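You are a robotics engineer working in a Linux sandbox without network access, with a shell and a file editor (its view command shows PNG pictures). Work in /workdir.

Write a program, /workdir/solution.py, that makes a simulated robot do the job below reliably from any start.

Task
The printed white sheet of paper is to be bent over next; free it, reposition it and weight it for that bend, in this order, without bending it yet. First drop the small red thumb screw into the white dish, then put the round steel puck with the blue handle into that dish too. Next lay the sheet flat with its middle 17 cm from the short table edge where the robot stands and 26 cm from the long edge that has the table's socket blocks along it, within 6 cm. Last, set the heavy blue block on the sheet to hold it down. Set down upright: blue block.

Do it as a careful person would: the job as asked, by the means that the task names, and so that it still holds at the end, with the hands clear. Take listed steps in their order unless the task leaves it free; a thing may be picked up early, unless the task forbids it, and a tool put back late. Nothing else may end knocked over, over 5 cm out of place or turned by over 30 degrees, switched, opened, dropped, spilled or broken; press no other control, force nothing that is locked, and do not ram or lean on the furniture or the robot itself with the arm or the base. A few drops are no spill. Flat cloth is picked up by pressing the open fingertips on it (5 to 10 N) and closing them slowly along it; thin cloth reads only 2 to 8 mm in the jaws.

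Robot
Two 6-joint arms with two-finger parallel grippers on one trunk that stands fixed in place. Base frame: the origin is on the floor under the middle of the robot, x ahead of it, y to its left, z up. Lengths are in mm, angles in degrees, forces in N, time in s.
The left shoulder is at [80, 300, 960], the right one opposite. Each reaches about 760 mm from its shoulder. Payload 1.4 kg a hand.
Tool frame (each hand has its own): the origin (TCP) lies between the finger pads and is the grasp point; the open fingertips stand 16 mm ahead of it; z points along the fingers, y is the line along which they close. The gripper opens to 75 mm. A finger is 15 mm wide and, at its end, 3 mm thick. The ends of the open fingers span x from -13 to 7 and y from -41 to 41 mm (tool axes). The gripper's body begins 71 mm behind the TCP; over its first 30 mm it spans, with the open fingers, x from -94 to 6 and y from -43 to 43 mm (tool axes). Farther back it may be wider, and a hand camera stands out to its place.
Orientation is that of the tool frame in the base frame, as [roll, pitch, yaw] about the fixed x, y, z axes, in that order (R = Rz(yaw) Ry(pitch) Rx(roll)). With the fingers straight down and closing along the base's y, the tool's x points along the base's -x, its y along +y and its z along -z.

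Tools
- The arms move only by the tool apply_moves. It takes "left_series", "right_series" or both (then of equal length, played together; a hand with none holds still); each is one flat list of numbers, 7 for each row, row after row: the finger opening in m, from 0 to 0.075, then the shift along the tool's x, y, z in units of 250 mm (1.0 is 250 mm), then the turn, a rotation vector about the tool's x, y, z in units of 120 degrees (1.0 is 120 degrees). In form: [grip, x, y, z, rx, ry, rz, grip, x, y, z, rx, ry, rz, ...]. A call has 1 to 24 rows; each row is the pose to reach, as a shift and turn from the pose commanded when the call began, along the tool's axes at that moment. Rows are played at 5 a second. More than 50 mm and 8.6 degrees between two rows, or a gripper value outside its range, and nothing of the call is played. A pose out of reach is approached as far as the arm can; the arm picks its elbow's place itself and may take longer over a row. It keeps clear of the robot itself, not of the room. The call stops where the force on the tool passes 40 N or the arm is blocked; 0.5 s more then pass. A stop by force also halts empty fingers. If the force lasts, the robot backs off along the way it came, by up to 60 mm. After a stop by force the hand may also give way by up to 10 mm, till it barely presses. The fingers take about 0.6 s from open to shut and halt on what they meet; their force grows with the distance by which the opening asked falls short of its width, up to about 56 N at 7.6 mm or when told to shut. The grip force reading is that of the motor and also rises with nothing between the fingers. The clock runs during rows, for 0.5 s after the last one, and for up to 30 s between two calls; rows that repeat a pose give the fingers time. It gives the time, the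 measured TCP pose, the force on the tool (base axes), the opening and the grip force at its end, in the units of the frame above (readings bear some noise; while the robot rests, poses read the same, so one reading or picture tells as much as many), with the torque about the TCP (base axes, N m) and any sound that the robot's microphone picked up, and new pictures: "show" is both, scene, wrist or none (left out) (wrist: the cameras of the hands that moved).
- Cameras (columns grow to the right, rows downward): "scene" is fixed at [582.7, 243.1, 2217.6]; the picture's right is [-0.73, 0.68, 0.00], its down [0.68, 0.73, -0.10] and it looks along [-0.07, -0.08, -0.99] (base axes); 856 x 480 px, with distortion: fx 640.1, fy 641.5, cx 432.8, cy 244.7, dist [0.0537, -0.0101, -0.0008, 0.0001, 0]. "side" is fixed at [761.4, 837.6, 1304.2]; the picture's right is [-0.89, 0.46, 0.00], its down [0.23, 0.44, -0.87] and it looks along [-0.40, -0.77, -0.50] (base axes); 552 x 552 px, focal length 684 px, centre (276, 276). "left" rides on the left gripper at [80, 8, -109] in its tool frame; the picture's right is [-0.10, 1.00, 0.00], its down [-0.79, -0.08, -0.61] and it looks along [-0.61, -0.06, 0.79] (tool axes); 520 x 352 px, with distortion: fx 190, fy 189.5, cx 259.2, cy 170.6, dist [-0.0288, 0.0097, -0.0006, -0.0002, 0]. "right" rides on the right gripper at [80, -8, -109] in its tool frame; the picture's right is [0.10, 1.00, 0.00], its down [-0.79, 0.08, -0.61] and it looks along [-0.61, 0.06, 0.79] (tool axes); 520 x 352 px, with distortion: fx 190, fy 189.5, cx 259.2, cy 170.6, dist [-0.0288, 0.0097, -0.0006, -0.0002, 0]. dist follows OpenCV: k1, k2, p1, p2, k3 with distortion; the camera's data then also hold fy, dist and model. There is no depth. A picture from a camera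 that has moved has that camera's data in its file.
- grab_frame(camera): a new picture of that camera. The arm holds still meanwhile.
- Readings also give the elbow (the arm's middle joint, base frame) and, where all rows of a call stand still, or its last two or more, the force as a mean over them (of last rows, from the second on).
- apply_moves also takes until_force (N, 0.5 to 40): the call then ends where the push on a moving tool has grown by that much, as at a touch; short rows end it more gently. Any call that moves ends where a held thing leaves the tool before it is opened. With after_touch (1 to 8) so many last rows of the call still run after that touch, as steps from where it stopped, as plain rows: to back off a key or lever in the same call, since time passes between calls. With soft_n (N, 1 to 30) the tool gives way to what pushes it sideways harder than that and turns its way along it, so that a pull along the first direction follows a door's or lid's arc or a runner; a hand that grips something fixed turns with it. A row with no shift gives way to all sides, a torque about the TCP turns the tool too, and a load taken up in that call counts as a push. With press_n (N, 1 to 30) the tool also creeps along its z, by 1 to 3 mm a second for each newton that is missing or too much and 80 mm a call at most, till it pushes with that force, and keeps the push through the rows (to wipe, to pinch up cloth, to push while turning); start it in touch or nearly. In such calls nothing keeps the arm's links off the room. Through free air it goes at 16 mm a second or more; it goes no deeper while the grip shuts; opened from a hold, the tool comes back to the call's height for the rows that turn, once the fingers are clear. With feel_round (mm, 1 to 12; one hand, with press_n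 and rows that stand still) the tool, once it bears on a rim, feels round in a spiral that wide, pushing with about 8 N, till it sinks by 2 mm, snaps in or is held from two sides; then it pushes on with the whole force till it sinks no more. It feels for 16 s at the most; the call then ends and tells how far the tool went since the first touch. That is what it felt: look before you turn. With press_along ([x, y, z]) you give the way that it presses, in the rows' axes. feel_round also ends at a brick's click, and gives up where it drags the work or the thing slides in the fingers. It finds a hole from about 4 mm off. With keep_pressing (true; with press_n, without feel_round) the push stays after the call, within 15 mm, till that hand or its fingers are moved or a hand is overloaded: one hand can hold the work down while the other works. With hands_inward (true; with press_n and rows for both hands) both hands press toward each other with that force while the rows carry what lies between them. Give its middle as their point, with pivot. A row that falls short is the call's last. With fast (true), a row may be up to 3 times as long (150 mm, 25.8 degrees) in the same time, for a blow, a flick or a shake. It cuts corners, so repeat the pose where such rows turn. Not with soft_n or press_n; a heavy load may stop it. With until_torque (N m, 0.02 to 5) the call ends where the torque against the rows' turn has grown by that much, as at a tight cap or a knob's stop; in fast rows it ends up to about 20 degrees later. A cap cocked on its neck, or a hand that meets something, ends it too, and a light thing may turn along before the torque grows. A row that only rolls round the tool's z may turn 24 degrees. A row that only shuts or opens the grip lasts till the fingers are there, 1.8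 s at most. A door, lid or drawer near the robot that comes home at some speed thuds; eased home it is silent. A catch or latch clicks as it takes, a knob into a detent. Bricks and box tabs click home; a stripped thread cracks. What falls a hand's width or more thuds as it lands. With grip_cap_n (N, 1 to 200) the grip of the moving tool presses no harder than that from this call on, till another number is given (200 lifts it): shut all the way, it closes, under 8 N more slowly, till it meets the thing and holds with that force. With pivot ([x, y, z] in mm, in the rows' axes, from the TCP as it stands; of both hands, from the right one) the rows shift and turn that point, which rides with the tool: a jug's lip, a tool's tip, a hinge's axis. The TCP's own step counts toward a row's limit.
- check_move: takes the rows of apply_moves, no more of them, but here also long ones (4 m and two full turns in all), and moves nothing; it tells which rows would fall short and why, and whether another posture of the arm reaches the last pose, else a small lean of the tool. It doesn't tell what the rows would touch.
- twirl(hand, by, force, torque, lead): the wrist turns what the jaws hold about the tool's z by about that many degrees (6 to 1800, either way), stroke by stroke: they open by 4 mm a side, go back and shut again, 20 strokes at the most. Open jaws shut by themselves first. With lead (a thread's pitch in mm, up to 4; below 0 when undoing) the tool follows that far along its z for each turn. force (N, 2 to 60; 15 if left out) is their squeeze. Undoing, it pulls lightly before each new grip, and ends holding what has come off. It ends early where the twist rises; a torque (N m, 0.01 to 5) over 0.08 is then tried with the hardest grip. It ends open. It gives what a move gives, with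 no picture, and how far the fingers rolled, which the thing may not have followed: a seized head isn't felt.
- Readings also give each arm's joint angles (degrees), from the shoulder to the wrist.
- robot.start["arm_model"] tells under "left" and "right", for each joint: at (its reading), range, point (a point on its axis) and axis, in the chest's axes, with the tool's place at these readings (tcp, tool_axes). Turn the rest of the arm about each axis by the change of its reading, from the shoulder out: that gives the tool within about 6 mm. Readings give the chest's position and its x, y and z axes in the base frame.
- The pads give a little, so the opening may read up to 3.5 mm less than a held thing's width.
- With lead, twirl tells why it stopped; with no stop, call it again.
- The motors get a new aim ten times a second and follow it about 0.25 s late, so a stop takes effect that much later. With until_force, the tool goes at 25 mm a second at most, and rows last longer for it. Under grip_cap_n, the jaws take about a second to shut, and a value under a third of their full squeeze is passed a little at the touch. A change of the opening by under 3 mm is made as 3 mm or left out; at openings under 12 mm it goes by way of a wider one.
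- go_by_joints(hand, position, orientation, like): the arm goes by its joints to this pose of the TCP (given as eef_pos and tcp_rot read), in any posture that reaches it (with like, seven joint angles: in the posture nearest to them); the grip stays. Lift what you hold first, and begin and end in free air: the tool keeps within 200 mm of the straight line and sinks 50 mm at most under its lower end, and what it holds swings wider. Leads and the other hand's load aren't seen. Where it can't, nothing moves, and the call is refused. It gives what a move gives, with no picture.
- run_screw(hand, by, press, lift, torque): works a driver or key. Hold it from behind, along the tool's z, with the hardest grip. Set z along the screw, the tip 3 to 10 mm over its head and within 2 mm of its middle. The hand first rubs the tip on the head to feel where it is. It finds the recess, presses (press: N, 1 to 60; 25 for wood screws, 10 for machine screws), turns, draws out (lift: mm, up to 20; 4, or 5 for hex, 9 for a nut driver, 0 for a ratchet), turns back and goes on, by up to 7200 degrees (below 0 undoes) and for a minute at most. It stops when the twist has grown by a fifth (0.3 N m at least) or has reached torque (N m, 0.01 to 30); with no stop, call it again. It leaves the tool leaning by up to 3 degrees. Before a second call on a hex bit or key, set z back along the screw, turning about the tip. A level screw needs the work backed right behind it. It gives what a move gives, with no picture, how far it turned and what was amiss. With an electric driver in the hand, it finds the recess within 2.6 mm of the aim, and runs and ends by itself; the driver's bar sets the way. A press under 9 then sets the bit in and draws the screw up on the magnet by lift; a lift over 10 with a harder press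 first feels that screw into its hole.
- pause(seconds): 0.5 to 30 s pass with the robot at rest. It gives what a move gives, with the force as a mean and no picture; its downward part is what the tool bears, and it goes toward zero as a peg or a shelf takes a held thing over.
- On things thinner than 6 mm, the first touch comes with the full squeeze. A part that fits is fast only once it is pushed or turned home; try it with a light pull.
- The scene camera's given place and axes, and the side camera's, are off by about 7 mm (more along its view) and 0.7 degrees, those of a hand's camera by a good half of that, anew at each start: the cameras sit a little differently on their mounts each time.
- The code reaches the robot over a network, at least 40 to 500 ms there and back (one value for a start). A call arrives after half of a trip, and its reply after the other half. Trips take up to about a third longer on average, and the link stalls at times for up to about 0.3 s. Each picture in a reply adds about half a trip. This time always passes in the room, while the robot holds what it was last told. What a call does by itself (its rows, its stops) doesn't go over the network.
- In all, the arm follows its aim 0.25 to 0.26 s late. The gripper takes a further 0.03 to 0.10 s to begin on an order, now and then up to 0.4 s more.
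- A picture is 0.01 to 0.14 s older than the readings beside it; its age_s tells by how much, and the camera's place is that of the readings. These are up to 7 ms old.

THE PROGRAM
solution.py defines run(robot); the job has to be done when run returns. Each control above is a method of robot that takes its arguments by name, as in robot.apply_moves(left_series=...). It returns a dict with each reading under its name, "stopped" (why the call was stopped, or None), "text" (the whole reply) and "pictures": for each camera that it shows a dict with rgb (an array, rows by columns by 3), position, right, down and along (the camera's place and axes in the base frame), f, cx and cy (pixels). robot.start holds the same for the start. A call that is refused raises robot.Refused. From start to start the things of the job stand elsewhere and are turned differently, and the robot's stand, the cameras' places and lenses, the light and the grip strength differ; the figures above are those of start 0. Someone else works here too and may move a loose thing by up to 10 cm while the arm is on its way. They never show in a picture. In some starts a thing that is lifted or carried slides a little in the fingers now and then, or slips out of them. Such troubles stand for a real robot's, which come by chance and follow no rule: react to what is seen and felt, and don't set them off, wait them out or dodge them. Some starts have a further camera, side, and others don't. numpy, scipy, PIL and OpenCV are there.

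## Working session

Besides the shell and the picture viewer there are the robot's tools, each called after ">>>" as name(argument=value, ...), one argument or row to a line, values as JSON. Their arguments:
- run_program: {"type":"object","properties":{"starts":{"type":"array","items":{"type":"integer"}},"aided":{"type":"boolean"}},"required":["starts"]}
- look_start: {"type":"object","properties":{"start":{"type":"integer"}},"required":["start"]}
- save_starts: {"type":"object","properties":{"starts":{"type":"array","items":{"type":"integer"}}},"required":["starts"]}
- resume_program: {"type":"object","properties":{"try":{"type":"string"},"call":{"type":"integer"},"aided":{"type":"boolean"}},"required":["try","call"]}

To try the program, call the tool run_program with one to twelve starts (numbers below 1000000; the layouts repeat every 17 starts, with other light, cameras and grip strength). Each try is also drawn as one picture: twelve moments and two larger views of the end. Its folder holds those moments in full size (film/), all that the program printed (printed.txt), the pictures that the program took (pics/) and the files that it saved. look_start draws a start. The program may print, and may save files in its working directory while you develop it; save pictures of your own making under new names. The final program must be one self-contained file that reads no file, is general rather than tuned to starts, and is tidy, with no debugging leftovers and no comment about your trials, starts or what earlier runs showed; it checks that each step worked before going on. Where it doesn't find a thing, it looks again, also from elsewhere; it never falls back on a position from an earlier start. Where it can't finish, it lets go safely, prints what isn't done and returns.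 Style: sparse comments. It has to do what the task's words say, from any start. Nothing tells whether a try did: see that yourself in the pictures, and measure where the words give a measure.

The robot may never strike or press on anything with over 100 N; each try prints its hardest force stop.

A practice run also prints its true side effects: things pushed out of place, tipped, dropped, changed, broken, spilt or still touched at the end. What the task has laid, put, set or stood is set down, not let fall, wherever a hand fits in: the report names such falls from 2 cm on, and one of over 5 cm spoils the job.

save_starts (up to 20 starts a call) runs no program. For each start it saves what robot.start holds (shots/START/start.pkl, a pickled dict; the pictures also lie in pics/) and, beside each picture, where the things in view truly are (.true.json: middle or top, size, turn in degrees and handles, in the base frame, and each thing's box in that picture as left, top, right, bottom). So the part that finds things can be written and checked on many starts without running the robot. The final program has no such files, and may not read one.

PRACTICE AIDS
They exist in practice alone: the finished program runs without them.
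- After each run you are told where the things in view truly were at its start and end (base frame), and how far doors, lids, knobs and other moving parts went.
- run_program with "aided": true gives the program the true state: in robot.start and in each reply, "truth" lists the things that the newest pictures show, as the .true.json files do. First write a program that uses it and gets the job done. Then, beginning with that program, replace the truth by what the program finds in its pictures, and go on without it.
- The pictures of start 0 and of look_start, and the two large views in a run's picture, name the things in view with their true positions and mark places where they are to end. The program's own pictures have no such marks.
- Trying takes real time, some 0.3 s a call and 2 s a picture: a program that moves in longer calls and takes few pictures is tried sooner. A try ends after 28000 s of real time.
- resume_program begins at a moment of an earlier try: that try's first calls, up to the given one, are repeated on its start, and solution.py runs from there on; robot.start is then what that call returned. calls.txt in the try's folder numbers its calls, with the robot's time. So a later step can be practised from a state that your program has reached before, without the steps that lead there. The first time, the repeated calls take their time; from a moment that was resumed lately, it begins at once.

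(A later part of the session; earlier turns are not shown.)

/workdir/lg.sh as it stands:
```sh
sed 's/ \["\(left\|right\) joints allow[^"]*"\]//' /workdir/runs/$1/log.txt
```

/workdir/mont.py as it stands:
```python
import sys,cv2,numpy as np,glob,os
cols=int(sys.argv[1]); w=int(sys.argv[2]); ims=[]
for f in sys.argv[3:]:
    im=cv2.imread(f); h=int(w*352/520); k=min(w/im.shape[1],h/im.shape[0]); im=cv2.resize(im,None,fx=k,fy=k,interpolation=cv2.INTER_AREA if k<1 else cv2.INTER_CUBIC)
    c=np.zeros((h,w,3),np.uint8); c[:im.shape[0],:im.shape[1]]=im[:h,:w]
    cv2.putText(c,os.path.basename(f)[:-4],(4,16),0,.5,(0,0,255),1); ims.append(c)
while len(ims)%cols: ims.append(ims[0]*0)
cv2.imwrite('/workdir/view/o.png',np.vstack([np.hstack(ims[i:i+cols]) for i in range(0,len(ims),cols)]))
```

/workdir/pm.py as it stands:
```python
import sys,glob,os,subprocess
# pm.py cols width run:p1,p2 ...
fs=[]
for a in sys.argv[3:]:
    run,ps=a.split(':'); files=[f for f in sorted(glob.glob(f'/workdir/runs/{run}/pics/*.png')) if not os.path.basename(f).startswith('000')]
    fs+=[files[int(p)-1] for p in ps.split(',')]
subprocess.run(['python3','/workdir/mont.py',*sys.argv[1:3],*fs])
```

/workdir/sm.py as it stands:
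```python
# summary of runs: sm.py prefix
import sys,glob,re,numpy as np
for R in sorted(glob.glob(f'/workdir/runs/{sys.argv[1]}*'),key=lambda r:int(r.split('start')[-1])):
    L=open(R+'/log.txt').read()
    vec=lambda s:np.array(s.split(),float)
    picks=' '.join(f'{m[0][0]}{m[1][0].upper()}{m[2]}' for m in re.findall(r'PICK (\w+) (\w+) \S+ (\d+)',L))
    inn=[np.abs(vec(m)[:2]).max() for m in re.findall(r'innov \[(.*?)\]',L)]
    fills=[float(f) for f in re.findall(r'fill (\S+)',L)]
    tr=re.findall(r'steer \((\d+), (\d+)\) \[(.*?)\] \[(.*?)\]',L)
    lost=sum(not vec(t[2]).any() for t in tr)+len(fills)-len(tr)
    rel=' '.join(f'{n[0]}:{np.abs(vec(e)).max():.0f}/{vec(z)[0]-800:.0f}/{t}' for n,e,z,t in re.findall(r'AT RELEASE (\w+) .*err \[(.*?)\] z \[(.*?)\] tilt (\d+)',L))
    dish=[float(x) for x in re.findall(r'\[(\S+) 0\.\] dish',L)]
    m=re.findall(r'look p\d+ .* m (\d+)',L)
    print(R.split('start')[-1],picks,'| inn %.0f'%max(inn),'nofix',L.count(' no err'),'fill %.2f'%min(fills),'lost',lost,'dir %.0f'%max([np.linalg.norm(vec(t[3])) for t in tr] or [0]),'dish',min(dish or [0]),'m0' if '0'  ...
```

```bash
cd /workdir && python3 sm.py 018; ./lg.sh 018_start46 | grep "PICK\|RELEASE\|INJ\|TROUBLE\|LYING\|sheet\|NONE" | cut -c1-170
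```

```text
46 sL24 sL24 pR32 pL24 pL24 pL24 pL24 bL24 bR24 | inn 4 nofix 2 fill 0.13 lost 8 dir inf dish 0  | s:1/4/0 p:48/-19/105 p:22/-9/90 p:2/-3/106 b:1/0/0 b:1/0/3
47 sL38 sL24 pR28 pR34 pR34 pL24 bL24 bR24 | inn 4 nofix 0 fill 0.74 lost 0 dir 2 dish 0  | s:1/4/0 p:2/0/3 p:3/13/1 b:4/0/1 b:2/0/1
48 sL24 sR52 sL24 pL32 pL24 bL14 bL24 bR24 | inn 3 nofix 1 fill 0.00 lost 1 dir inf dish 0  | s:9/-3/88 s:9/2/88 p:4/-9/106 b:2/0/0 b:5/0/0
49 sL24 sL38 pL24 pL32 bL32 bR24 | inn 3 nofix 0 fill 0.81 lost 0 dir 2 dish 0  | s:1/4/3 p:1/11/4 b:3/0/0 b:2/0/0
50 sL24 sL30 pL54 pL24 bL34 bR24 | inn 5 nofix 0 fill 0.65 lost 0 dir 3 dish 0  | s:2/4/0 p:2/13/1 b:5/0/2 b:3/0/1
60 sL36 sL30 pR32 pL30 bL32 bL28 bR26 bR26 | inn 3 nofix 0 fill 0.76 lost 0 dir 2 dish 0  | s:1/4/1 p:1/13/1 b:52/0/0 b:4/0/2 b:26/0/0 b:1/0/0
   84.00763 sheet [550. -1.8 800.] yaw 12 err [0. -1.8] z 0 tilt None
PICK screw left -38.28551950636116 24 0.3
INJECTED screw
   83.793274 sheet [550. -1.8 800.] yaw 12 err [0. -1.8] z 0 tilt None
PICK screw left -36.04270298984262 24 0.3
   AT RELEASE screw [521.1 339.4 803.4] err [-0.9 -0.6] z [804. 832.] tilt 0
   83.79692 sheet [550. -1.8 800.] yaw 12 err [0. -1.8] z 0 tilt None
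PICK puck right 29.41878411911922 32 2.1
INJECTED puck
   83.79803 sheet [550. -1.8 800.] yaw 12 err [0. -1.8] z 0 tilt None
PICK puck left -33.76434639175089 24 0.3
   puck [472.8 25.2 815.5] yaw 19 LYING mis 0.4 err [-1.2 -5.8] z [785. 849.] tilt 105
   puck [475.3 29.7 815.5] yaw 231 LYING mis 0.6 err [1.3 -1.3] z [785. 849.] tilt 105
   puck [474.3 30.4 815.5] yaw 230 LYING mis 0.2 err [0.3 -0.6] z [785. 849.] tilt 105
TROUBLE the left arm stopped: stopped in row 8 (left hand): the held thing left the tool; the commanded pose is now the measured one
   AT RELEASE puck [480. 112.7 876.8] err [48. 17.7] z [781. 853.] tilt 105
   66.54538 sheet [543.6 -12.5 800.] yaw 8 err [-0.4 0.5] z 0 tilt None
PICK puck left -29.903618025810115 24 0.3
   puck [423.2 88.2 815.5] yaw 255 LYING mis 1.1 err [-1.8 -8.8] z [782. 852.] tilt 105
TROUBLE the puck is not seen where it was
   66.61773 sheet [543.6 -12.5 800.] yaw 8 err [-0.4 0.5] z 0 tilt None
PICK puck left -29.901247477570685 24 0.3
   puck [423.5 88.3 815.5] yaw 254 LYING mis 1.1 err [-1.5 -8.7] z [782. 852.] tilt 105
TROUBLE the puck is not in the fingers
   AT RELEASE puck [419.4 109.8 800.] err [15.4 21.8] z [791. 852.] tilt 90
   66.025665 sheet [547.5 -25.3 800.] yaw 14 err [-0.5 -2.3] z 0 tilt None
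PICK puck left -32.205261495566056 24 0.3
   puck [401. 88.1 815.5] yaw 197 LYING mis 0.9 err [-1. 0.1] z [781. 853.] tilt 105
   puck [402. 89.2 815.5] yaw 189 LYING mis 1.1 err [0. 1.2] z [781. 853.] tilt 105
   AT RELEASE puck [492.9 334.8 816.1] err [1.9 -2.2] z [797. 869.] tilt 106
   66.5663 sheet [547.5 -25.3 800.] yaw 14 err [-0.5 -2.3] z 0 tilt None
   68.012314 sheet [552.8 -21.8 800.] yaw 10 err [4.8 1.2] z 0 tilt None
INJECTED sheet
   75.090454 sheet [583. 47.8 800.] yaw 10 err [-0. -0.2] z 0 tilt None
   81.587715 sheet [594.4 51.8 800.] yaw 6 err [11.4 3.8] z 0 tilt None
   67.663666 sheet [554.6 -188.7 800.] yaw 10 err [-1.4 4.3] z 0 tilt None
PICK block left 67.28559967775493 24 9.661379327077821
   AT RELEASE block [465.1 7.7 801.6] yaw 0 err [1.1 -0.3] z [800. 855.] tilt 0 -126.0
   67.88302 sheet [554.6 -188.7 800.] yaw 10 err [-1.4 4.3] z 0 tilt None
PICK block right 52.07101139180938 24 8.069836738440433
   AT RELEASE block [552.8 -186.1 803.4] yaw 0 err [0.8 0.9] z [800. 858.] tilt 3 -167.0
   71.85411 sheet [553.6 -182.8 800.] yaw 10 err [-0.4 2.2] z 0 tilt None
```

View /workdir/runs/018_start46/film.png

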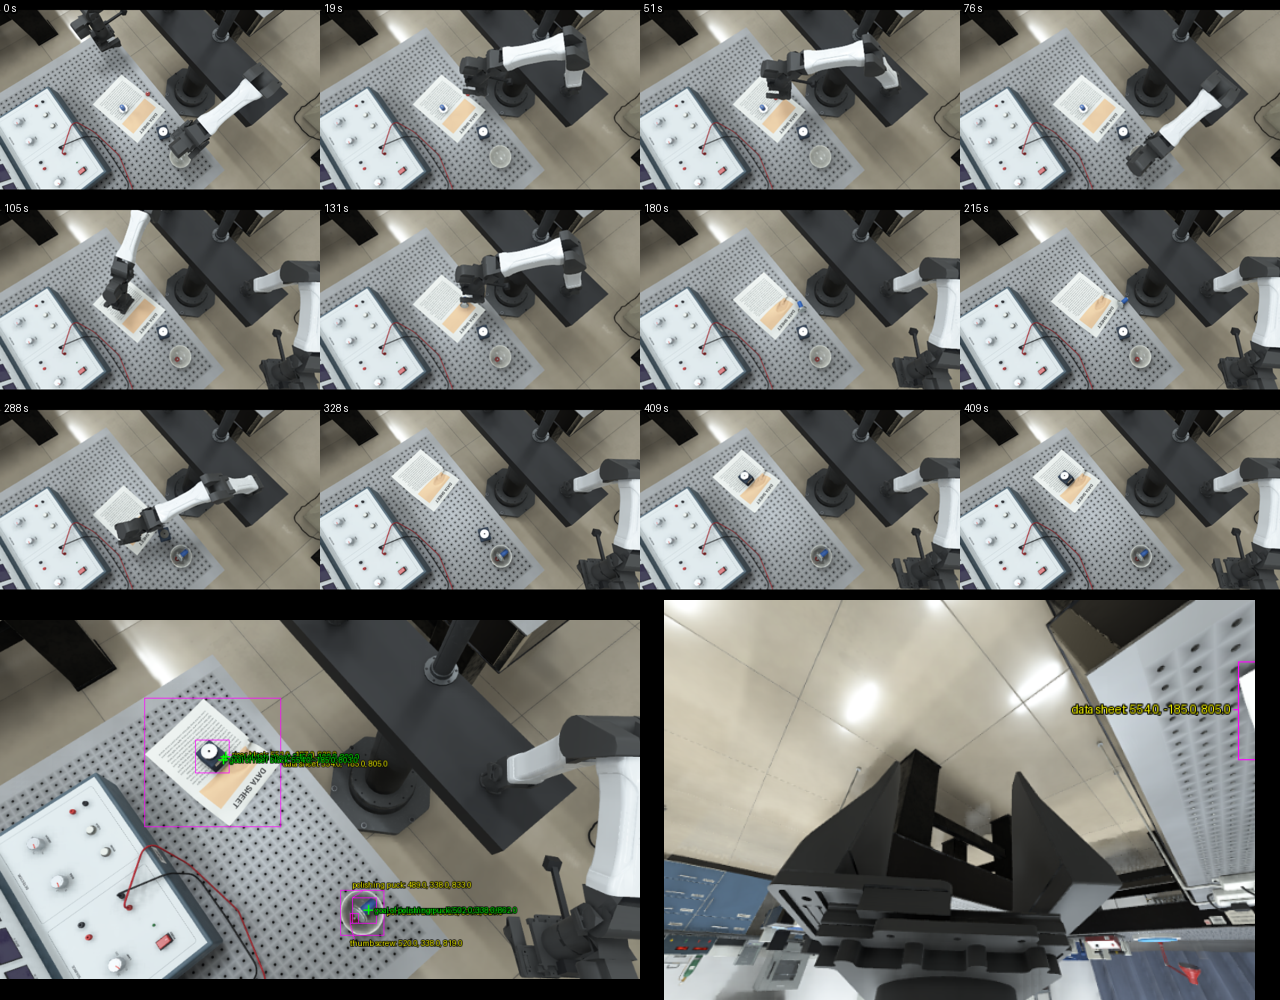

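```bash
cd /workdir && ./lg.sh 018_start46 | awk '/INJECTED puck/{f=1} f' | head -42 | cut -c1-200
```

```text
INJECTED puck
75 r t124 dp [-231.4 -633.8 27.7] pos [283.4 -533.9 938.3] lag [-0.8 5.9 2.8] 1.1 tilt 14.4 Fz -2.1 g 40.0 el 106
76 SCENE p21 384
   83.79803 sheet [550. -1.8 800.] yaw 12 err [0. -1.8] z 0 tilt None
   [63.6 13.5] dish [504.9 337. 851.] err [-0.1 -0.] z [800. 852.] tilt 0
   screw [520.7 340. 809.5] IN err [-1.3 0.] z [804. 832.] tilt 0
   puck [468.6 26.8 830.5] mis 1.0 err [-5.4 -4.2] z [785. 849.] tilt 105
   block [496.6 205.1 822.] yaw -20 mis 0.7 err [-0.4 0.1] z [800. 855.] tilt 0 -20.0
PICK puck left -33.76434639175089 24 0.3
77 l t131 dp [147.4 -504.2 -18.7] pos [427.7 59. 932.7] lag [1.4 2. 11.5] 1.3 tilt 24.7 Fz -1.2 g 74.9 el 86
78 look p22 (73, 143) OK err [-0.3 0.2 -0. 0.3 -0.6 3.5] innov [-0.5 0.7 -0.3 0.4 -0.2 0.3] m 95
   puck [472.8 25.2 815.5] yaw 19 LYING mis 0.4 err [-1.2 -5.8] z [785. 849.] tilt 105
   rise 92 miss [-14.6 -46.6 26.9] plan 19 24 14
79 l t134 dp [-4.6 -51.9 -19.4] pos [424.3 6.5 915.1] lag [0.7 1.4 12.8] 1.0 tilt 25.3 Fz -1.6 g 74.9 el 70
80 look p23 (74, 168) OK err [2.3 0.6 -0.1 0.4 -1.7 3.] innov [0.2 1.1 -0.9 0.3 0. -0.2] m 95
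   puck [475.3 29.7 815.5] yaw 231 LYING mis 0.6 err [1.3 -1.3] z [785. 849.] tilt 105
   rise 92 miss [-9.1 -23.5 6.] plan 51 26 16
81 l t137 dp [17.5 -19.1 -1.2] pos [442. -10.5 913.4] lag [-0.7 2.2 12.7] 2.2 tilt 26.3 Fz -1.8 g 74.9 el 36
82 look p24 (27, 177) no err [3.7 0.8 0.4 0.7 -2.4 2.6] innov [0. 0. 0. 0. 0. 0.] m 95
   puck [474.3 30.4 815.5] yaw 230 LYING mis 0.2 err [0.3 -0.6] z [785. 849.] tilt 105
   rise 92 miss [1.1 1.2 -0.1] plan 50 24 10
83 l t139 dp [12. 16.2 -42.4] pos [455.2 5.1 870.3] lag [0.4 1.5 12.2] 2.1 tilt 24.5 Fz 0.2 g 49.8 el 44
   p25 steer (135, 156) [-1.5 -1.6 -0.3] [-0. -0.3 -0.3] fill 0.87 vis 1.00
   rise 50 miss [-2.4 1.5 -0.3] plan 50 24 10
85 l t141 dp [9.2 13.3 -26.7] pos [464.6 15.1 843.1] lag [2.1 0.1 12.4] 2.1 tilt 24.0 Fz 0.9 g 49.8 el 50
   p26 steer (128, 150) [0.2 0.7 0.3] [-0.2 -0.2 -0.4] fill 0.84 vis 1.00
   rise 22 miss [0.5 1.9 -0.1] plan 50 24 10
87 l t143 dp [3. 6.6 -15.1] pos [469.2 21.4 829.9] lag [3.7 -0.7 14.3] 2.2 tilt 24.0 Fz 0.4 g 49.8 el 53
   p27 steer (168, 191) [0.1 0.5 -0.3] [0.1 0.1 0.3] fill 0.81 vis 1.00
   rise 7 miss [1.7 1.6 1.4] plan 50 24 10
89 l t144 dp [0.4 2.9 -9.] pos [468.9 25.2 819.1] lag [2.7 -0.4 12.5] 2.0 tilt 24.0 Fz 0.8 g 49.8 el 56
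   rise 0 miss [-1.1 -0.9 -1.5] plan 50 24 10
90 l t147 dp [0. 0. 0.] pos [469.8 24. 818.6] lag [0.9 -1.2 -0.6] 2.3 tilt 23.9 Fz 1.6 g 20.9 el 56
91 l t148 dp [4.3 -2. 9.5] pos [469.7 24.7 819.9] lag [-3.5 1.5 -8.8] 1.5 tilt 23.9 Fz -1.3 g 20.9 el 56
92 l t149 dp [0.1 -0.7 26.7] pos [469.2 25.2 840.5] lag [-4. 2.6 -14.8] 1.5 tilt 23.8 Fz 0.0 g 20.9 el 52
   CARRY puck 0 [22 28 28 28 32 54 75 97 97 97 97 97 97 97 97 97 97 97 94 94 94 94]
93 l t152 dp [3.8 312.1 72.] pos [473.7 107.8 895.3] lag [-2.1 -227.2 -31.8] 32.0 tilt 24.4 Fz -2.0 g 0.0 el 73 stopped in row 8 (left hand): the held thing left the tool; the commanded pose is now th
TROUBLE the left arm stopped: stopped in row 8 (left hand): the held thing left the tool; the commanded pose is now the measured one
   AT RELEASE puck [480. 112.7 876.8] err [48. 17.7] z [781. 853.] tilt 105
95 l t154 dp [0. 0. 0.] pos [475.1 106.5 895.3] lag [1.4 -1.3 0.] 0.4 tilt 24.6 Fz 0.5 g 16.0 el 73
96 l t156 dp [-6.6 -5. 73.2] pos [466.5 103. 957.9] lag [-0.4 0.1 -10.5] 0.8 tilt 23.9 Fz -3.8 g 16.0 el 59
97 l t159 dp [-187.8 457.2 -17.9] pos [275.5 556.4 946.4] lag [0.6 -2.9 7.8] 0.7 tilt 14.9 Fz -3.4 g 16.0 el 99
```

```bash
cd /workdir && python3 pm.py 2 640 018_start46:27,28,30,31
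```

```text
(no output)
```

View /workdir/view/o.png

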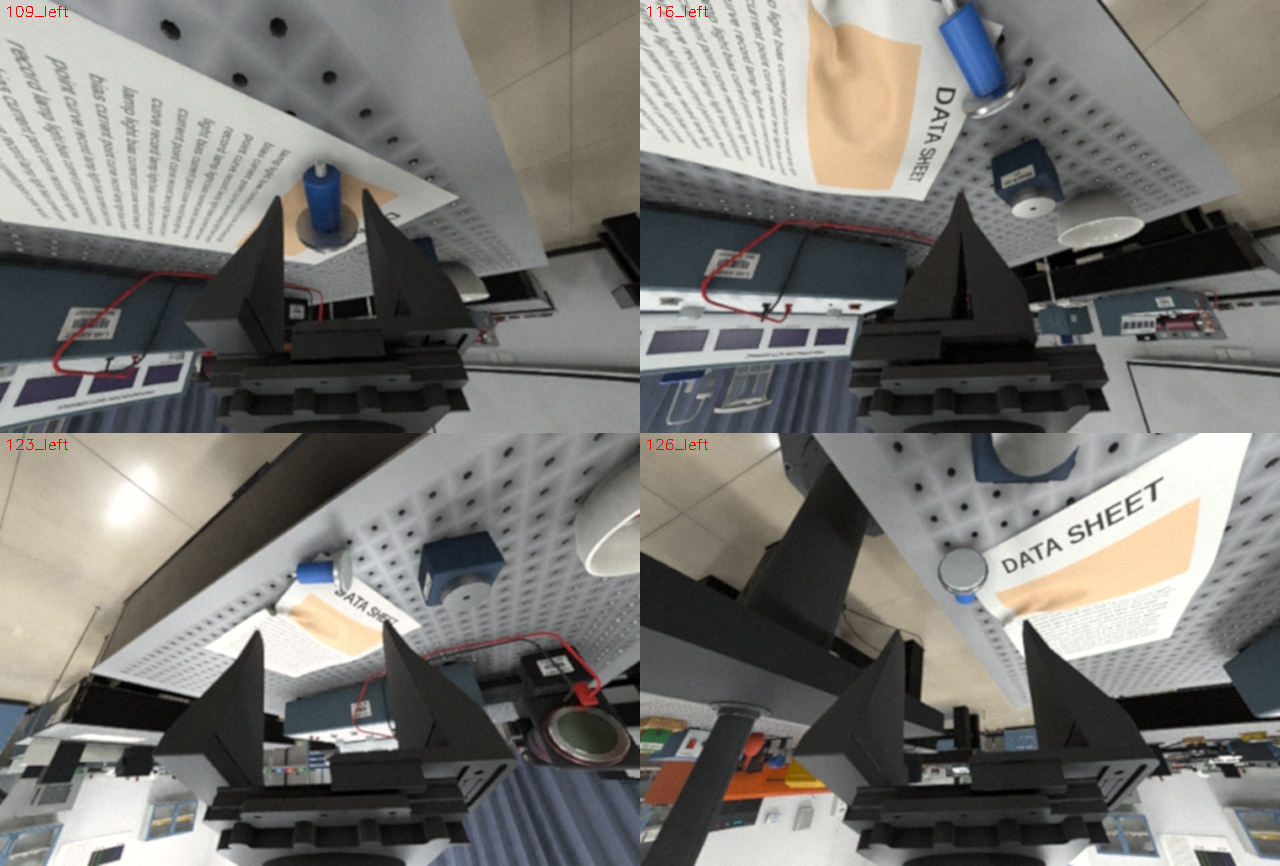

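```bash
cd /workdir && ./lg.sh 018_start47 | grep -B24 TROUBLE | grep -v steer | cut -c1-170; ./lg.sh 018_start48 | grep -B3 TROUBLE | cut -c1-170; for s in 48 49 50; do ./lg.sh 018_start$s | grep " dish \|RELEASE [sp]" | cut -c1-130 | uniq -f3 | head -12; done
```

```text
95 r t134 dp [8.5 -15.8 -17.5] pos [618.2 -124.3 944.4] lag [526.3 632.4 109.6] 92.2 tilt 33.1 Fz 0.5 g 74.8 el 18
96 look p31 (86, 292) OK err [-4.4 -1.5 -6.5 0.6 1.8 -0.8] innov [0.4 0. -0.4 -0.1 0. -0.2] m 97
   puck [597. -45.9 830.5] mis 0.2 err [-1. -0.9] z [800. 850.] tilt 0
   rise 92 miss [50.6 79.7 -16.6] plan 25 34 3
97 r t135 dp [11.4 -14.4 -17.] pos [620.3 -125.6 943.4] lag [516.7 645.6 126.1] 92.0 tilt 33.2 Fz 0.2 g 74.8 el 16
98 look p32 (84, 291) OK err [-5.1 -1.7 -6.1 0.6 1.9 -0.7] innov [-0.6 -0.2 0.5 -0. 0.1 0.1] m 97
   puck [596.8 -45.5 830.5] mis 0.2 err [-1.2 -0.5] z [800. 850.] tilt 0
   rise 92 miss [50.3 81.9 -17.5] plan 25 34 3
99 r t136 dp [14.3 -12.6 -16.9] pos [620.5 -126.1 943.4] lag [503.3 657.8 142.6] 91.5 tilt 33.1 Fz 0.7 g 74.8 el 16
100 look p33 (85, 302) OK err [-5.2 -1.6 -6.5 0.6 1.8 -0.7] innov [-0.1 0.1 -0.4 -0. -0.2 -0.] m 97
   puck [596.8 -45.6 830.5] mis 0.2 err [-1.2 -0.6] z [800. 850.] tilt 0
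   rise 92 miss [50.4 82.2 -19.2] plan 25 34 3
101 r t138 dp [15.6 -10.7 -16.1] pos [620.9 -125.9 943.2] lag [488.1 668.5 158.7] 91.1 tilt 33.4 Fz 1.4 g 74.8 el 15
102 look p34 (83, 295) OK err [-5.1 -1.8 -6.3 0.6 1.8 -0.7] innov [0.1 -0.1 0.2 0. 0. 0.] m 97
   puck [597. -45.4 830.5] mis 0.2 err [-1. -0.4] z [800. 850.] tilt 0
   rise 92 miss [50.8 82.6 -19.1] plan 25 34 3
103 r t139 dp [17. -8.4 -16.4] pos [621.7 -124.8 934.7] lag [471.6 678.1 166.3] 90.6 tilt 33.0 Fz 0.3 g 74.8 el 20
104 look p35 (77, 321) OK err [-4.8 -2.9 -8.4 0.4 2.3 -0.8] innov [0. -1.1 -2.2 -0.2 0.5 -0.1] m 97
   puck [596.8 -45.8 830.5] mis 0.2 err [-1.2 -0.8] z [800. 850.] tilt 0
   rise 92 miss [46. 82.1 -27.9] plan 25 34 3
105 r t140 dp [17.2 -6.5 -5.5] pos [624.1 -125.7 932.] lag [456.8 684.9 171.4] 89.8 tilt 32.8 Fz -0.5 g 74.8 el 20
106 look p36 (92, 327) OK err [-3.6 -4.1 -6.3 0.6 1.9 -0.9] innov [1.2 -1.2 2.2 0.1 -0.4 -0.1] m 97
   puck [596.8 -45.6 830.5] mis 0.2 err [-1.2 -0.6] z [800. 850.] tilt 0
   rise 92 miss [48.9 84.1 -30.2] plan 25 34 3
TROUBLE the hand did not settle at the puck
   rise 92 miss [-8.1 -17.8 6.] plan -12 26 14
174 l t297 dp [24.7 -24. -45.6] pos [526.9 348.2 865.2] lag [3.2 1.5 6.3] 0.6 tilt 25.5 Fz 0.2 g 74.9 el 91
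   p42 steer (6, 106) [0. 0. 0.] [inf inf inf] fill 0.00 vis 1.00 MOVED to [542.0, 427.0, 827.0]
TROUBLE the block is not seen where it was
   [63.9 13.2] dish [449.8 284.8 851.] err [-1.2 -1.2] z [800. 852.] tilt 0
   [65.1 14.4] dish [449.8 284.9 851.] err [-1.2 -1.1] z [800. 852.] tilt 0
   AT RELEASE screw [475.7 5.6 797.] err [-9.3 -2.4] z [797. 825.] tilt 88
   [65. 14.1] dish [449.9 284.8 851.] err [-1.1 -1.2] z [800. 852.] tilt 0
   [80.7 15.7] dish [450.8 285.9 851.] err [-0.2 -0.1] z [800. 852.] tilt 0
   AT RELEASE screw [472. 287. 804.] err [-9. 0.] z [802. 830.] tilt 88
   [65. 13.1] dish [460. 285.1 851.] err [0. -0.9] z [800. 852.] tilt 0
   [87.8 16.1] dish [460.2 286. 851.] err [0.2 -0.] z [800. 852.] tilt 0
   AT RELEASE puck [451.4 277.9 805.7] err [-3.6 -2.1] z [791. 856.] tilt 106
   [52.7 14.] dish [456.6 278.4 851.] err [-1.4 -1.6] z [800. 852.] tilt 0
   [51.7 14.1] dish [456.5 278.4 851.] err [-1.5 -1.6] z [800. 852.] tilt 0
   [53.5 13.3] dish [456.6 278.3 851.] err [-1.4 -1.7] z [800. 852.] tilt 0
   [57.4 14.2] dish [465.5 338.5 851.] err [-0.5 -0.5] z [800. 852.] tilt 0
   [57.6 13.] dish [465.4 338.4 851.] err [-0.6 -0.6] z [800. 852.] tilt 0
   [105.2 11.] dish [467. 339.4 851.] err [1. 0.4] z [800. 852.] tilt 0
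   AT RELEASE screw [494.6 340.9 800.4] err [0.6 -1.1] z [804. 833.] tilt 3
   [59.4 14.6] dish [477.6 340.2 851.] err [-0.4 -0.8] z [800. 852.] tilt 0
   [60.1 13.4] dish [478.4 342.7 851.] err [0.4 1.7] z [800. 852.] tilt 0
   AT RELEASE puck [474.2 340.3 809.6] err [1.2 -0.7] z [811. 864.] tilt 4
   [52.9 13.8] dish [481.5 340.4 851.] err [-1.5 -0.6] z [800. 852.] tilt 0
   [52.6 14.9] dish [481.5 340.3 851.] err [-1.5 -0.7] z [800. 852.] tilt 0
   [52.5 14.9] dish [481.5 340.4 851.] err [-1.5 -0.6] z [800. 852.] tilt 0
   [52.2 17.9] dish [481.6 340.3 851.] err [-1.4 -0.7] z [800. 852.] tilt 0
   [62. 15.5] dish [521. 242.3 851.] err [-1. 0.3] z [800. 852.] tilt 0
   [100.1 14.7] dish [522.4 243.2 851.] err [0.4 1.2] z [800. 852.] tilt 0
   AT RELEASE screw [541. 241.2 801.8] err [-0. -1.8] z [804. 832.] tilt 0
   [61.6 16.2] dish [523.4 241.9 851.] err [-0.6 -0.1] z [800. 852.] tilt 0
   [62. 15.] dish [523.4 241.8 851.] err [-0.6 -0.2] z [800. 852.] tilt 0
   [65.8 15.7] dish [523.7 243.2 851.] err [-0.3 1.2] z [800. 852.] tilt 0
   AT RELEASE puck [513. 242.3 810.6] err [-0. -1.7] z [813. 864.] tilt 1
   [52.6 14.5] dish [521. 241.8 851.] err [-2. -0.2] z [800. 852.] tilt 0
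   [46.7 15.1] dish [508.6 268. 851.] err [-1.4 1.] z [800. 852.] tilt 0
   [52.6 16.2] dish [508.6 267.2 851.] err [-1.4 0.2] z [800. 852.] tilt 0
```

```bash
cd /workdir && grep -B5 -A22 "INJECTED puck" runs/018_start47/log.txt | grep -v "^   " | cut -c1-420; ./lg.sh 018_start50 | grep " dish \|PICK\|INJ" | cut -c1-130 | tail -8;  ./lg.sh 018_start49 | grep -B14 "RELEASE screw" | cut -c1-170
```

```text
71 r t112 dp [-11.5 167.5 16.7] pos [585.8 -31.3 869.3] lag [4.8 -96.2 -21.] 8.3 tilt 27.5 Fz -0.7 g 20.8 el 20
72 r t113 dp [0. 0. -7.3] pos [585.2 -30.9 870.5] lag [3.7 -95.5 -11.8] 61.4 tilt 30.7 Fz -0.8 g 20.8 el 17
73 r t115 dp [0. 0. 0.] pos [586.7 -29.2 871.] lag [5.2 -93.8 -11.3] 61.2 tilt 31.2 Fz 0.4 g 39.8 el 18
74 r t116 dp [0. 0. 70.] pos [598.3 -55.5 880.9] lag [17. -120.3 -71.3] 60.6 tilt 31.2 Fz -1.1 g 39.8 el 18
INJECTED puck
75 r t117 dp [-319.9 -505. 59.1] pos [589. -59.1 901.2] lag [310.8 501.5 -38.9] 80.6 tilt 30.5 Fz -1.1 g 39.8 el 16
76 SCENE p21 320
77 r t121 dp [-123.3 -54.6 42.3] pos [584.2 -60.9 923.8] lag [428.8 554.7 -60.] 94.1 tilt 31.0 Fz -3.0 g 74.8 el 14
78 look p22 (61, 362) OK err [-2.6 -5.9 -7.2 0. 1.7 -1.] innov [-3. -1. -3.6 -0.4 0. -0.] m 97
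PICK puck right 25.41616549931569 34 2.919195346886243
79 r t123 dp [-33.5 -17. 6.8] pos [585.5 -89.9 943.9] lag [466.1 542.4 -43.6] 94.5 tilt 33.6 Fz 3.1 g 74.8 el 47
80 look p23 (71, 294) OK err [-1.8 -0.8 -6.4 0.1 2.1 -0.7] innov [0.4 3.8 0.2 -0.1 0.2 0.2] m 97
81 r t125 dp [-15.3 -11.9 -17.1] pos [602.9 -103.5 951.5] lag [498.7 536.9 -18.9] 94.4 tilt 34.3 Fz -3.7 g 74.8 el 39
82 look p24 (83, 265) OK err [-2.2 -0.8 -4.8 0.4 2.1 -0.7] innov [-0.1 0. 1.8 0.1 0. 0.] m 97
83 r t126 dp [-10.2 -14.1 -26.3] pos [616.1 -112.1 951.6] lag [523. 542.7 6.1] 94.3 tilt 33.4 Fz 0.0 g 74.8 el 18
84 look p25 (80, 274) OK err [-4.8 -1.2 -5.7 0.6 1.8 -0.7] innov [-1.8 -0.2 -0.5 0.2 -0.3 -0.] m 97
   [52.6 14.5] dish [521. 241.8 851.] err [-2. -0.2] z [800. 852.] tilt 0
INJECTED sheet
   [46.7 15.1] dish [508.6 268. 851.] err [-1.4 1.] z [800. 852.] tilt 0
   [52.6 16.2] dish [508.6 267.2 851.] err [-1.4 0.2] z [800. 852.] tilt 0
PICK block left -11.696751014256511 34 51.360019464127724
   [52.5 15.2] dish [508.6 267.2 851.] err [-1.4 0.2] z [800. 852.] tilt 0
PICK block right 54.392129543687496 24 8.360739916136446
   [53. 15.] dish [508.6 267.2 851.] err [-1.4 0.2] z [800. 852.] tilt 0
43 look p14 (56, 134) OK err [0.9 -1.9 -12.6 0.1 3.7 -0.6] innov [-0.4 -1.7 1.1 -0.9 -0.5 -0.1] m 97
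   [105.2 11.] dish [467. 339.4 851.] err [1. 0.4] z [800. 852.] tilt 0
44 l t76 dp [31.5 17.5 -8.5] pos [456. 337.8 917.7] lag [-5.2 -3.3 -10.6] 1.2 tilt 38.3 Fz -0.6 g 5.0 el 121
45 l t77 dp [9.2 1.5 -25.4] pos [468.7 340.2 897.1] lag [-1.9 -2.5 -5.7] 1.6 tilt 38.4 Fz 2.2 g 5.0 el 121
46 l t79 dp [1.2 -0.5 -24.9] pos [471.5 340.3 872.5] lag [-0.2 -1.9 -5.7] 1.5 tilt 37.7 Fz 1.4 g 5.0 el 123
47 l t81 dp [3.4 -0.1 -22.2] pos [475.7 340.2 850.9] lag [0.3 -2. -5.] 1.7 tilt 38.2 Fz 2.6 g 5.0 el 125
48 l t82 dp [0. 0. -5.] pos [475.8 340.4 846.] lag [0.3 -1.8 -4.9] 1.7 tilt 38.2 Fz 1.9 g 5.0 el 126
49 l t82 dp [-0. -0.1 -5.] pos [475.4 340.4 841.1] lag [-0.1 -1.7 -4.8] 1.7 tilt 38.1 Fz 1.8 g 5.0 el 126
50 l t84 dp [0.2 -0.1 -5.] pos [476.9 340.2 836.3] lag [1.3 -1.8 -4.6] 1.6 tilt 38.2 Fz 1.4 g 5.0 el 126
51 l t84 dp [-0.6 -0. -5.] pos [475.8 340. 831.1] lag [0.7 -2. -4.7] 1.6 tilt 38.2 Fz 2.5 g 5.0 el 127
52 l t85 dp [-0. 0.1 -5.] pos [476.9 340.1 828.3] lag [1.8 -2. -2.5] 1.8 tilt 38.5 Fz 4.3 g 5.0 el 127
53 l t86 dp [-0.6 0. -5.] pos [479.1 340.5 828.] lag [4.5 -1.6 2.4] 2.6 tilt 39.1 Fz 5.5 g 5.0 el 128
54 l t87 dp [-1.7 -0.2 -5.] pos [482.1 340.6 827.5] lag [9.2 -1.5 7.] 3.8 tilt 39.4 Fz 6.5 g 5.0 el 127
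55 l t89 dp [9.2 -1.4 7.] pos [486.7 340.3 828.2] lag [4.2 -0.4 1.3] 2.5 tilt 41.8 Fz 3.3 g 5.0 el 128
   AT RELEASE screw [494.6 340.9 800.4] err [0.6 -1.1] z [804. 833.] tilt 3
```

```bash
cd /workdir && grep -h -o '\["\?\(left\|right\) joints allow.*' runs/01*/log.txt | head -3; cat > solution.py <<'E'
import numpy as np
def run(robot):
    def show(r):
        print({k: v for k, v in r.items() if not k.startswith(('left', 'chest', 'text', 'pictures'))})
        print([l for l in r['text'].splitlines() if not l.startswith(('left_', 'right_', 'chest'))])
    rows = lambda v, n: [x for k in range(1, n + 1) for x in [0.075, *(np.array(v) * k)]]
    show(robot.apply_moves(right_series=rows([0, 0, -0.1, 0, 0, 0], 2)))
    print(robot.check_move(right_series=rows([-0.1, 0, 0, 0, 0, 0], 14)))
    show(robot.apply_moves(right_series=rows([-0.1, 0, 0, 0, 0, 0], 14)))
    show(robot.apply_moves(right_series=rows([0, 0, 0, 0, 0, 0], 2)))
    show(robot.apply_moves(right_series=rows([0.1, 0, 0, 0, 0, 0], 4)))
    show(robot.apply_moves(right_series=rows([0, 0, 0, 0, 0, 0.07], 24)))
    show(robot.apply_moves(right_series=rows([0, 0, 0, 0, 0, -0.07], 10)))
E
```

```text
(no output)
```

>>> run_program(
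  starts=[0],
  aided=true,
)

```text
start 0: the program ran to its end; ended at 12 s after 7 calls; force stops 0; side effects: none; picture: runs/019_start0/film.png
truly, at the start (base frame, mm): thumb screw middle [463.0, 78.0, 814.0], turned 105.0 degrees; porcelain dish middle [439.0, 344.0, 826.0], turned 111.0 degrees; polishing puck middle [645.0, 142.0, 825.0], turned -9.0 degrees; data sheet middle [550.0, 50.0, 800.0], its own corners [[478.0, -117.0, 800.0], [684.0, -73.0, 800.0], [622.0, 217.0, 800.0], [416.0, 173.0, 800.0]], 100% lying open; riser block middle [635.0, 388.0, 827.0], turned -130.0 degrees
truly, at the end (base frame, mm): thumb screw middle [463.0, 78.0, 814.0], turned 105.0 degrees; porcelain dish middle [439.0, 344.0, 826.0], turned 111.0 degrees; polishing puck middle [645.0, 142.0, 825.0], turned -9.0 degrees; data sheet middle [550.0, 50.0, 800.0], its own corners [[478.0, -117.0, 800.0], [684.0, -73.0, 800.0], [622.0, 217.0, 800.0], [416.0, 173.0, 800.0]], 100% lying open; riser block middle [635.0, 388.0, 827.0], turned -130.0 degrees
truly, parts that move: first detector console clear button slides from 0 (shut) to 3 (open) mm: -0 at the start, -0 to -0 on the way, -0 at the end; first detector console store button slides from 0 (shut) to 3 (open) mm: -0 at the start, -0 to -0 on the way, -0 at the end
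[{'name': 'thumb screw', 'centre': [463.0, 78.0, 814.0], 'size': [22.0, 22.0, 28.0], 'yaw': 105.0, 'tilt': 0, 'foot_top_z': [800.0, 828.0]}, {'name': 'porcelain dish', 'centre': [439.0, 344.0, 826.0], 'size': [96.0, 94.0, 52.0], 'yaw': 111.0, 'tilt': 0, 'foot_top_z': [800.0, 852.0]}, {'name': 'polishing puck', 'centre': [645.0, 142.0, 825.0], 'size': [44.0, 43.0, 50.0], 'yaw': -9.0, 'tilt': 0, 'foot_top_z': [800.0, 850.0]}, {'name': 'data sheet', 'centre': [550.0, 50.0, 800.0], 'corners': [[622.0, 217.0, 800.0], [416.0, 173.0, 800.0], [478.0, -117.0, 800.0], [684.0, -73.0, 800.0]], 'top_z': 801.0, 'own_corners': [[478.0, -117.0, 800.0], [684.0, -73.0, 800.0], [622.0, 217.0, 800.0], [416.0, 173.0, 800.0]], 'lies_open': 1.0}, {'name': 'riser block', 'centre': [635.0, 388.0, 827.0], 'size': [50.0, 58.0, 55.0], 'yaw': -130.0, 'tilt': 0, 'foot_top_z': [800.0, 855.0]}]}
['time_s: 9.0', 'right hand out of reach, approached as far as the arm can: row 16 (row 16: joint 6 at its end (1 is at the shoulder); short by 2.0 mm and 9.0 degrees)', "right joints allow a turn about the tool's z of: [0.0, -240.0]"]
{'stopped': None, 'time_s': 11.7, 'right_eef_pos': [390.8, -306.3, 934.3], 'right_tcp_rot': [179.9, 0.3, 138.3], 'right_wrist_force': [-8.9, 1.0, -2.6], 'right_moment': [-0.04, -0.06, -0.09], 'right_finger_gap': 75.1, 'right_finger_force': 0.1, 'right_joint angles': [-5.5, 20.8, 0.0, 90.3, 68.6, 90.1, 36.2], 'right_elbow': [172.8, -311.0, 1206.9], "right joints allow a turn about the tool's z of": [80.0, -160.0], 'truth': [{'name': 'thumb screw', 'centre': [463.0, 78.0, 814.0], 'size': [22.0, 22.0, 28.0], 'yaw': 105.0, 'tilt': 0, 'foot_top_z': [800.0, 828.0]}, {'name': 'porcelain dish', 'centre': [439.0, 344.0, 826.0], 'size': [96.0, 94.0, 52.0], 'yaw': 111.0, 'tilt': 0, 'foot_top_z':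 [800.0, 852.0]}, {'name': 'polishing puck', 'centre': [645.0, 142.0, 825.0], 'size': [44.0, 43.0, 50.0], 'yaw': -9.0, 'tilt': 0, 'foot_top_z': [800.0, 850.0]}, {'name': 'data sheet', 'centre': [550.0, 50.0, 800.0], 'corners': [[622.0, 217.0, 800.0], [416.0, 173.0, 800.0], [478.0, -117.0, 800.0], [684.0, -73.0, 800.0]], 'top_z': 801.0, 'own_corners': [[478.0, -117.0, 800.0], [684.0, -73.0, 800.0], [622.0, 217.0, 800.0], [416.0, 173.0, 800.0]], 'lies_open': 1.0}, {'name': 'riser block', 'centre': [635.0, 388.0, 827.0], 'size': [50.0, 58.0, 55.0], 'yaw': -130.0, 'tilt': 0, 'foot_top_z': [800.0, 855.0]}]}
['time_s: 11.7', "right joints allow a turn about the tool's z of: [80.0, -160.0]"]
```

```bash
cd /workdir && sed "s/'truth'.*//; s/'right_wrist_force.*'right_joint/joint/" runs/019_start0/printed.txt | cut -c1-600
```

```text
{'stopped': None, 'time_s': 1.0, 'right_eef_pos': [395.1, -303.7, 928.1], 'right_tcp_rot': [-179.5, -0.9, 179.9], joint angles': [-0.4, 25.3, 0.0, 85.6, 70.1, 90.5, -0.3], 'right_elbow': [192.9, -301.0, 1199.0], "right joints allow a turn about the tool's z of": [120.0, -120.0], 
['time_s: 1.0', "right joints allow a turn about the tool's z of: [120.0, -120.0]"]
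{'stopped': None, 'text': 'right hand would fall short: row 4, 5, 6, 7, 8, 9, 10, 11, 12, 13, 14 (row 4: joint 4 at its end (1 is at the shoulder); short by 5.0 mm and 0.0 degrees; no clear posture reaches the last pose from here)', 'right hand would fall short': 'row 4, 5, 6, 7, 8, 9, 10, 11, 12, 13, 14 (row 4: joint 4 at its end (1 is at the shoulder); short by 5.0 mm and 0.0 degrees; no clear posture reaches the last pose from here)', 
{'stopped': None, 'time_s': 2.7, 'right_eef_pos': [491.8, -303.9, 936.0], 'right_tcp_rot': [-179.5, 0.3, -180.0], joint angles': [-0.3, 52.0, 0.0, 39.5, 88.2, 90.5, -0.3], 'right_elbow': [288.1, -301.0, 1123.0], 'right hand out of reach, approached as far as the arm can': 'row 4 (row 4: joint 4 at its end (1 is at the shoulder); short by 4.0 mm and 0.0 degrees)', "right joints allow a turn about the tool's z of": [120.0, -120.0], 
['time_s: 2.7', 'right hand out of reach, approached as far as the arm can: row 4 (row 4: joint 4 at its end (1 is at the shoulder); short by 4.0 mm and 0.0 degrees)', "right joints allow a turn about the tool's z of: [120.0, -120.0]"]
{'stopped': None, 'time_s': 3.7, 'right_eef_pos': [492.0, -303.8, 936.1], 'right_tcp_rot': [-179.5, 0.4, 180.0], joint angles': [-0.3, 51.9, 0.0, 39.5, 88.2, 90.5, -0.3], 'right_elbow': [288.1, -301.0, 1123.0], "right joints allow a turn about the tool's z of": [120.0, -120.0], 
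['time_s: 3.7', "right joints allow a turn about the tool's z of: [120.0, -120.0]"]
{'stopped': None, 'time_s': 5.2, 'right_eef_pos': [394.3, -303.6, 930.1], 'right_tcp_rot': [-179.6, -0.4, 179.9], joint angles': [-0.4, 24.5, 0.0, 86.1, 69.8, 90.5, -0.3], 'right_elbow': [189.1, -301.2, 1199.9], "right joints allow a turn about the tool's z of": [120.0, -120.0], 
['time_s: 5.2', "right joints allow a turn about the tool's z of: [120.0, -120.0]"]
{'stopped': None, 'time_s': 9.0, 'right_eef_pos': [392.7, -306.3, 931.3], 'right_tcp_rot': [-179.9, 0.4, 55.3], joint angles': [-7.6, 9.6, 0.0, 105.2, 65.4, 90.4, 117.1], 'right_elbow': [123.8, -308.0, 1219.9], 'right hand out of reach, approached as far as the arm can': 'row 16 (row 16: joint 6 at its end (1 is at the shoulder); short by 2.0 mm and 9.0 degrees)', "right joints allow a turn about the tool's z of": [0.0, -240.0], 
['time_s: 9.0', 'right hand out of reach, approached as far as the arm can: row 16 (row 16: joint 6 at its end (1 is at the shoulder); short by 2.0 mm and 9.0 degrees)', "right joints allow a turn about the tool's z of: [0.0, -240.0]"]
{'stopped': None, 'time_s': 11.7, 'right_eef_pos': [390.8, -306.3, 934.3], 'right_tcp_rot': [179.9, 0.3, 138.3], joint angles': [-5.5, 20.8, 0.0, 90.3, 68.6, 90.1, 36.2], 'right_elbow': [172.8, -311.0, 1206.9], "right joints allow a turn about the tool's z of": [80.0, -160.0], 
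['time_s: 11.7', "right joints allow a turn about the tool's z of: [80.0, -160.0]"]
```

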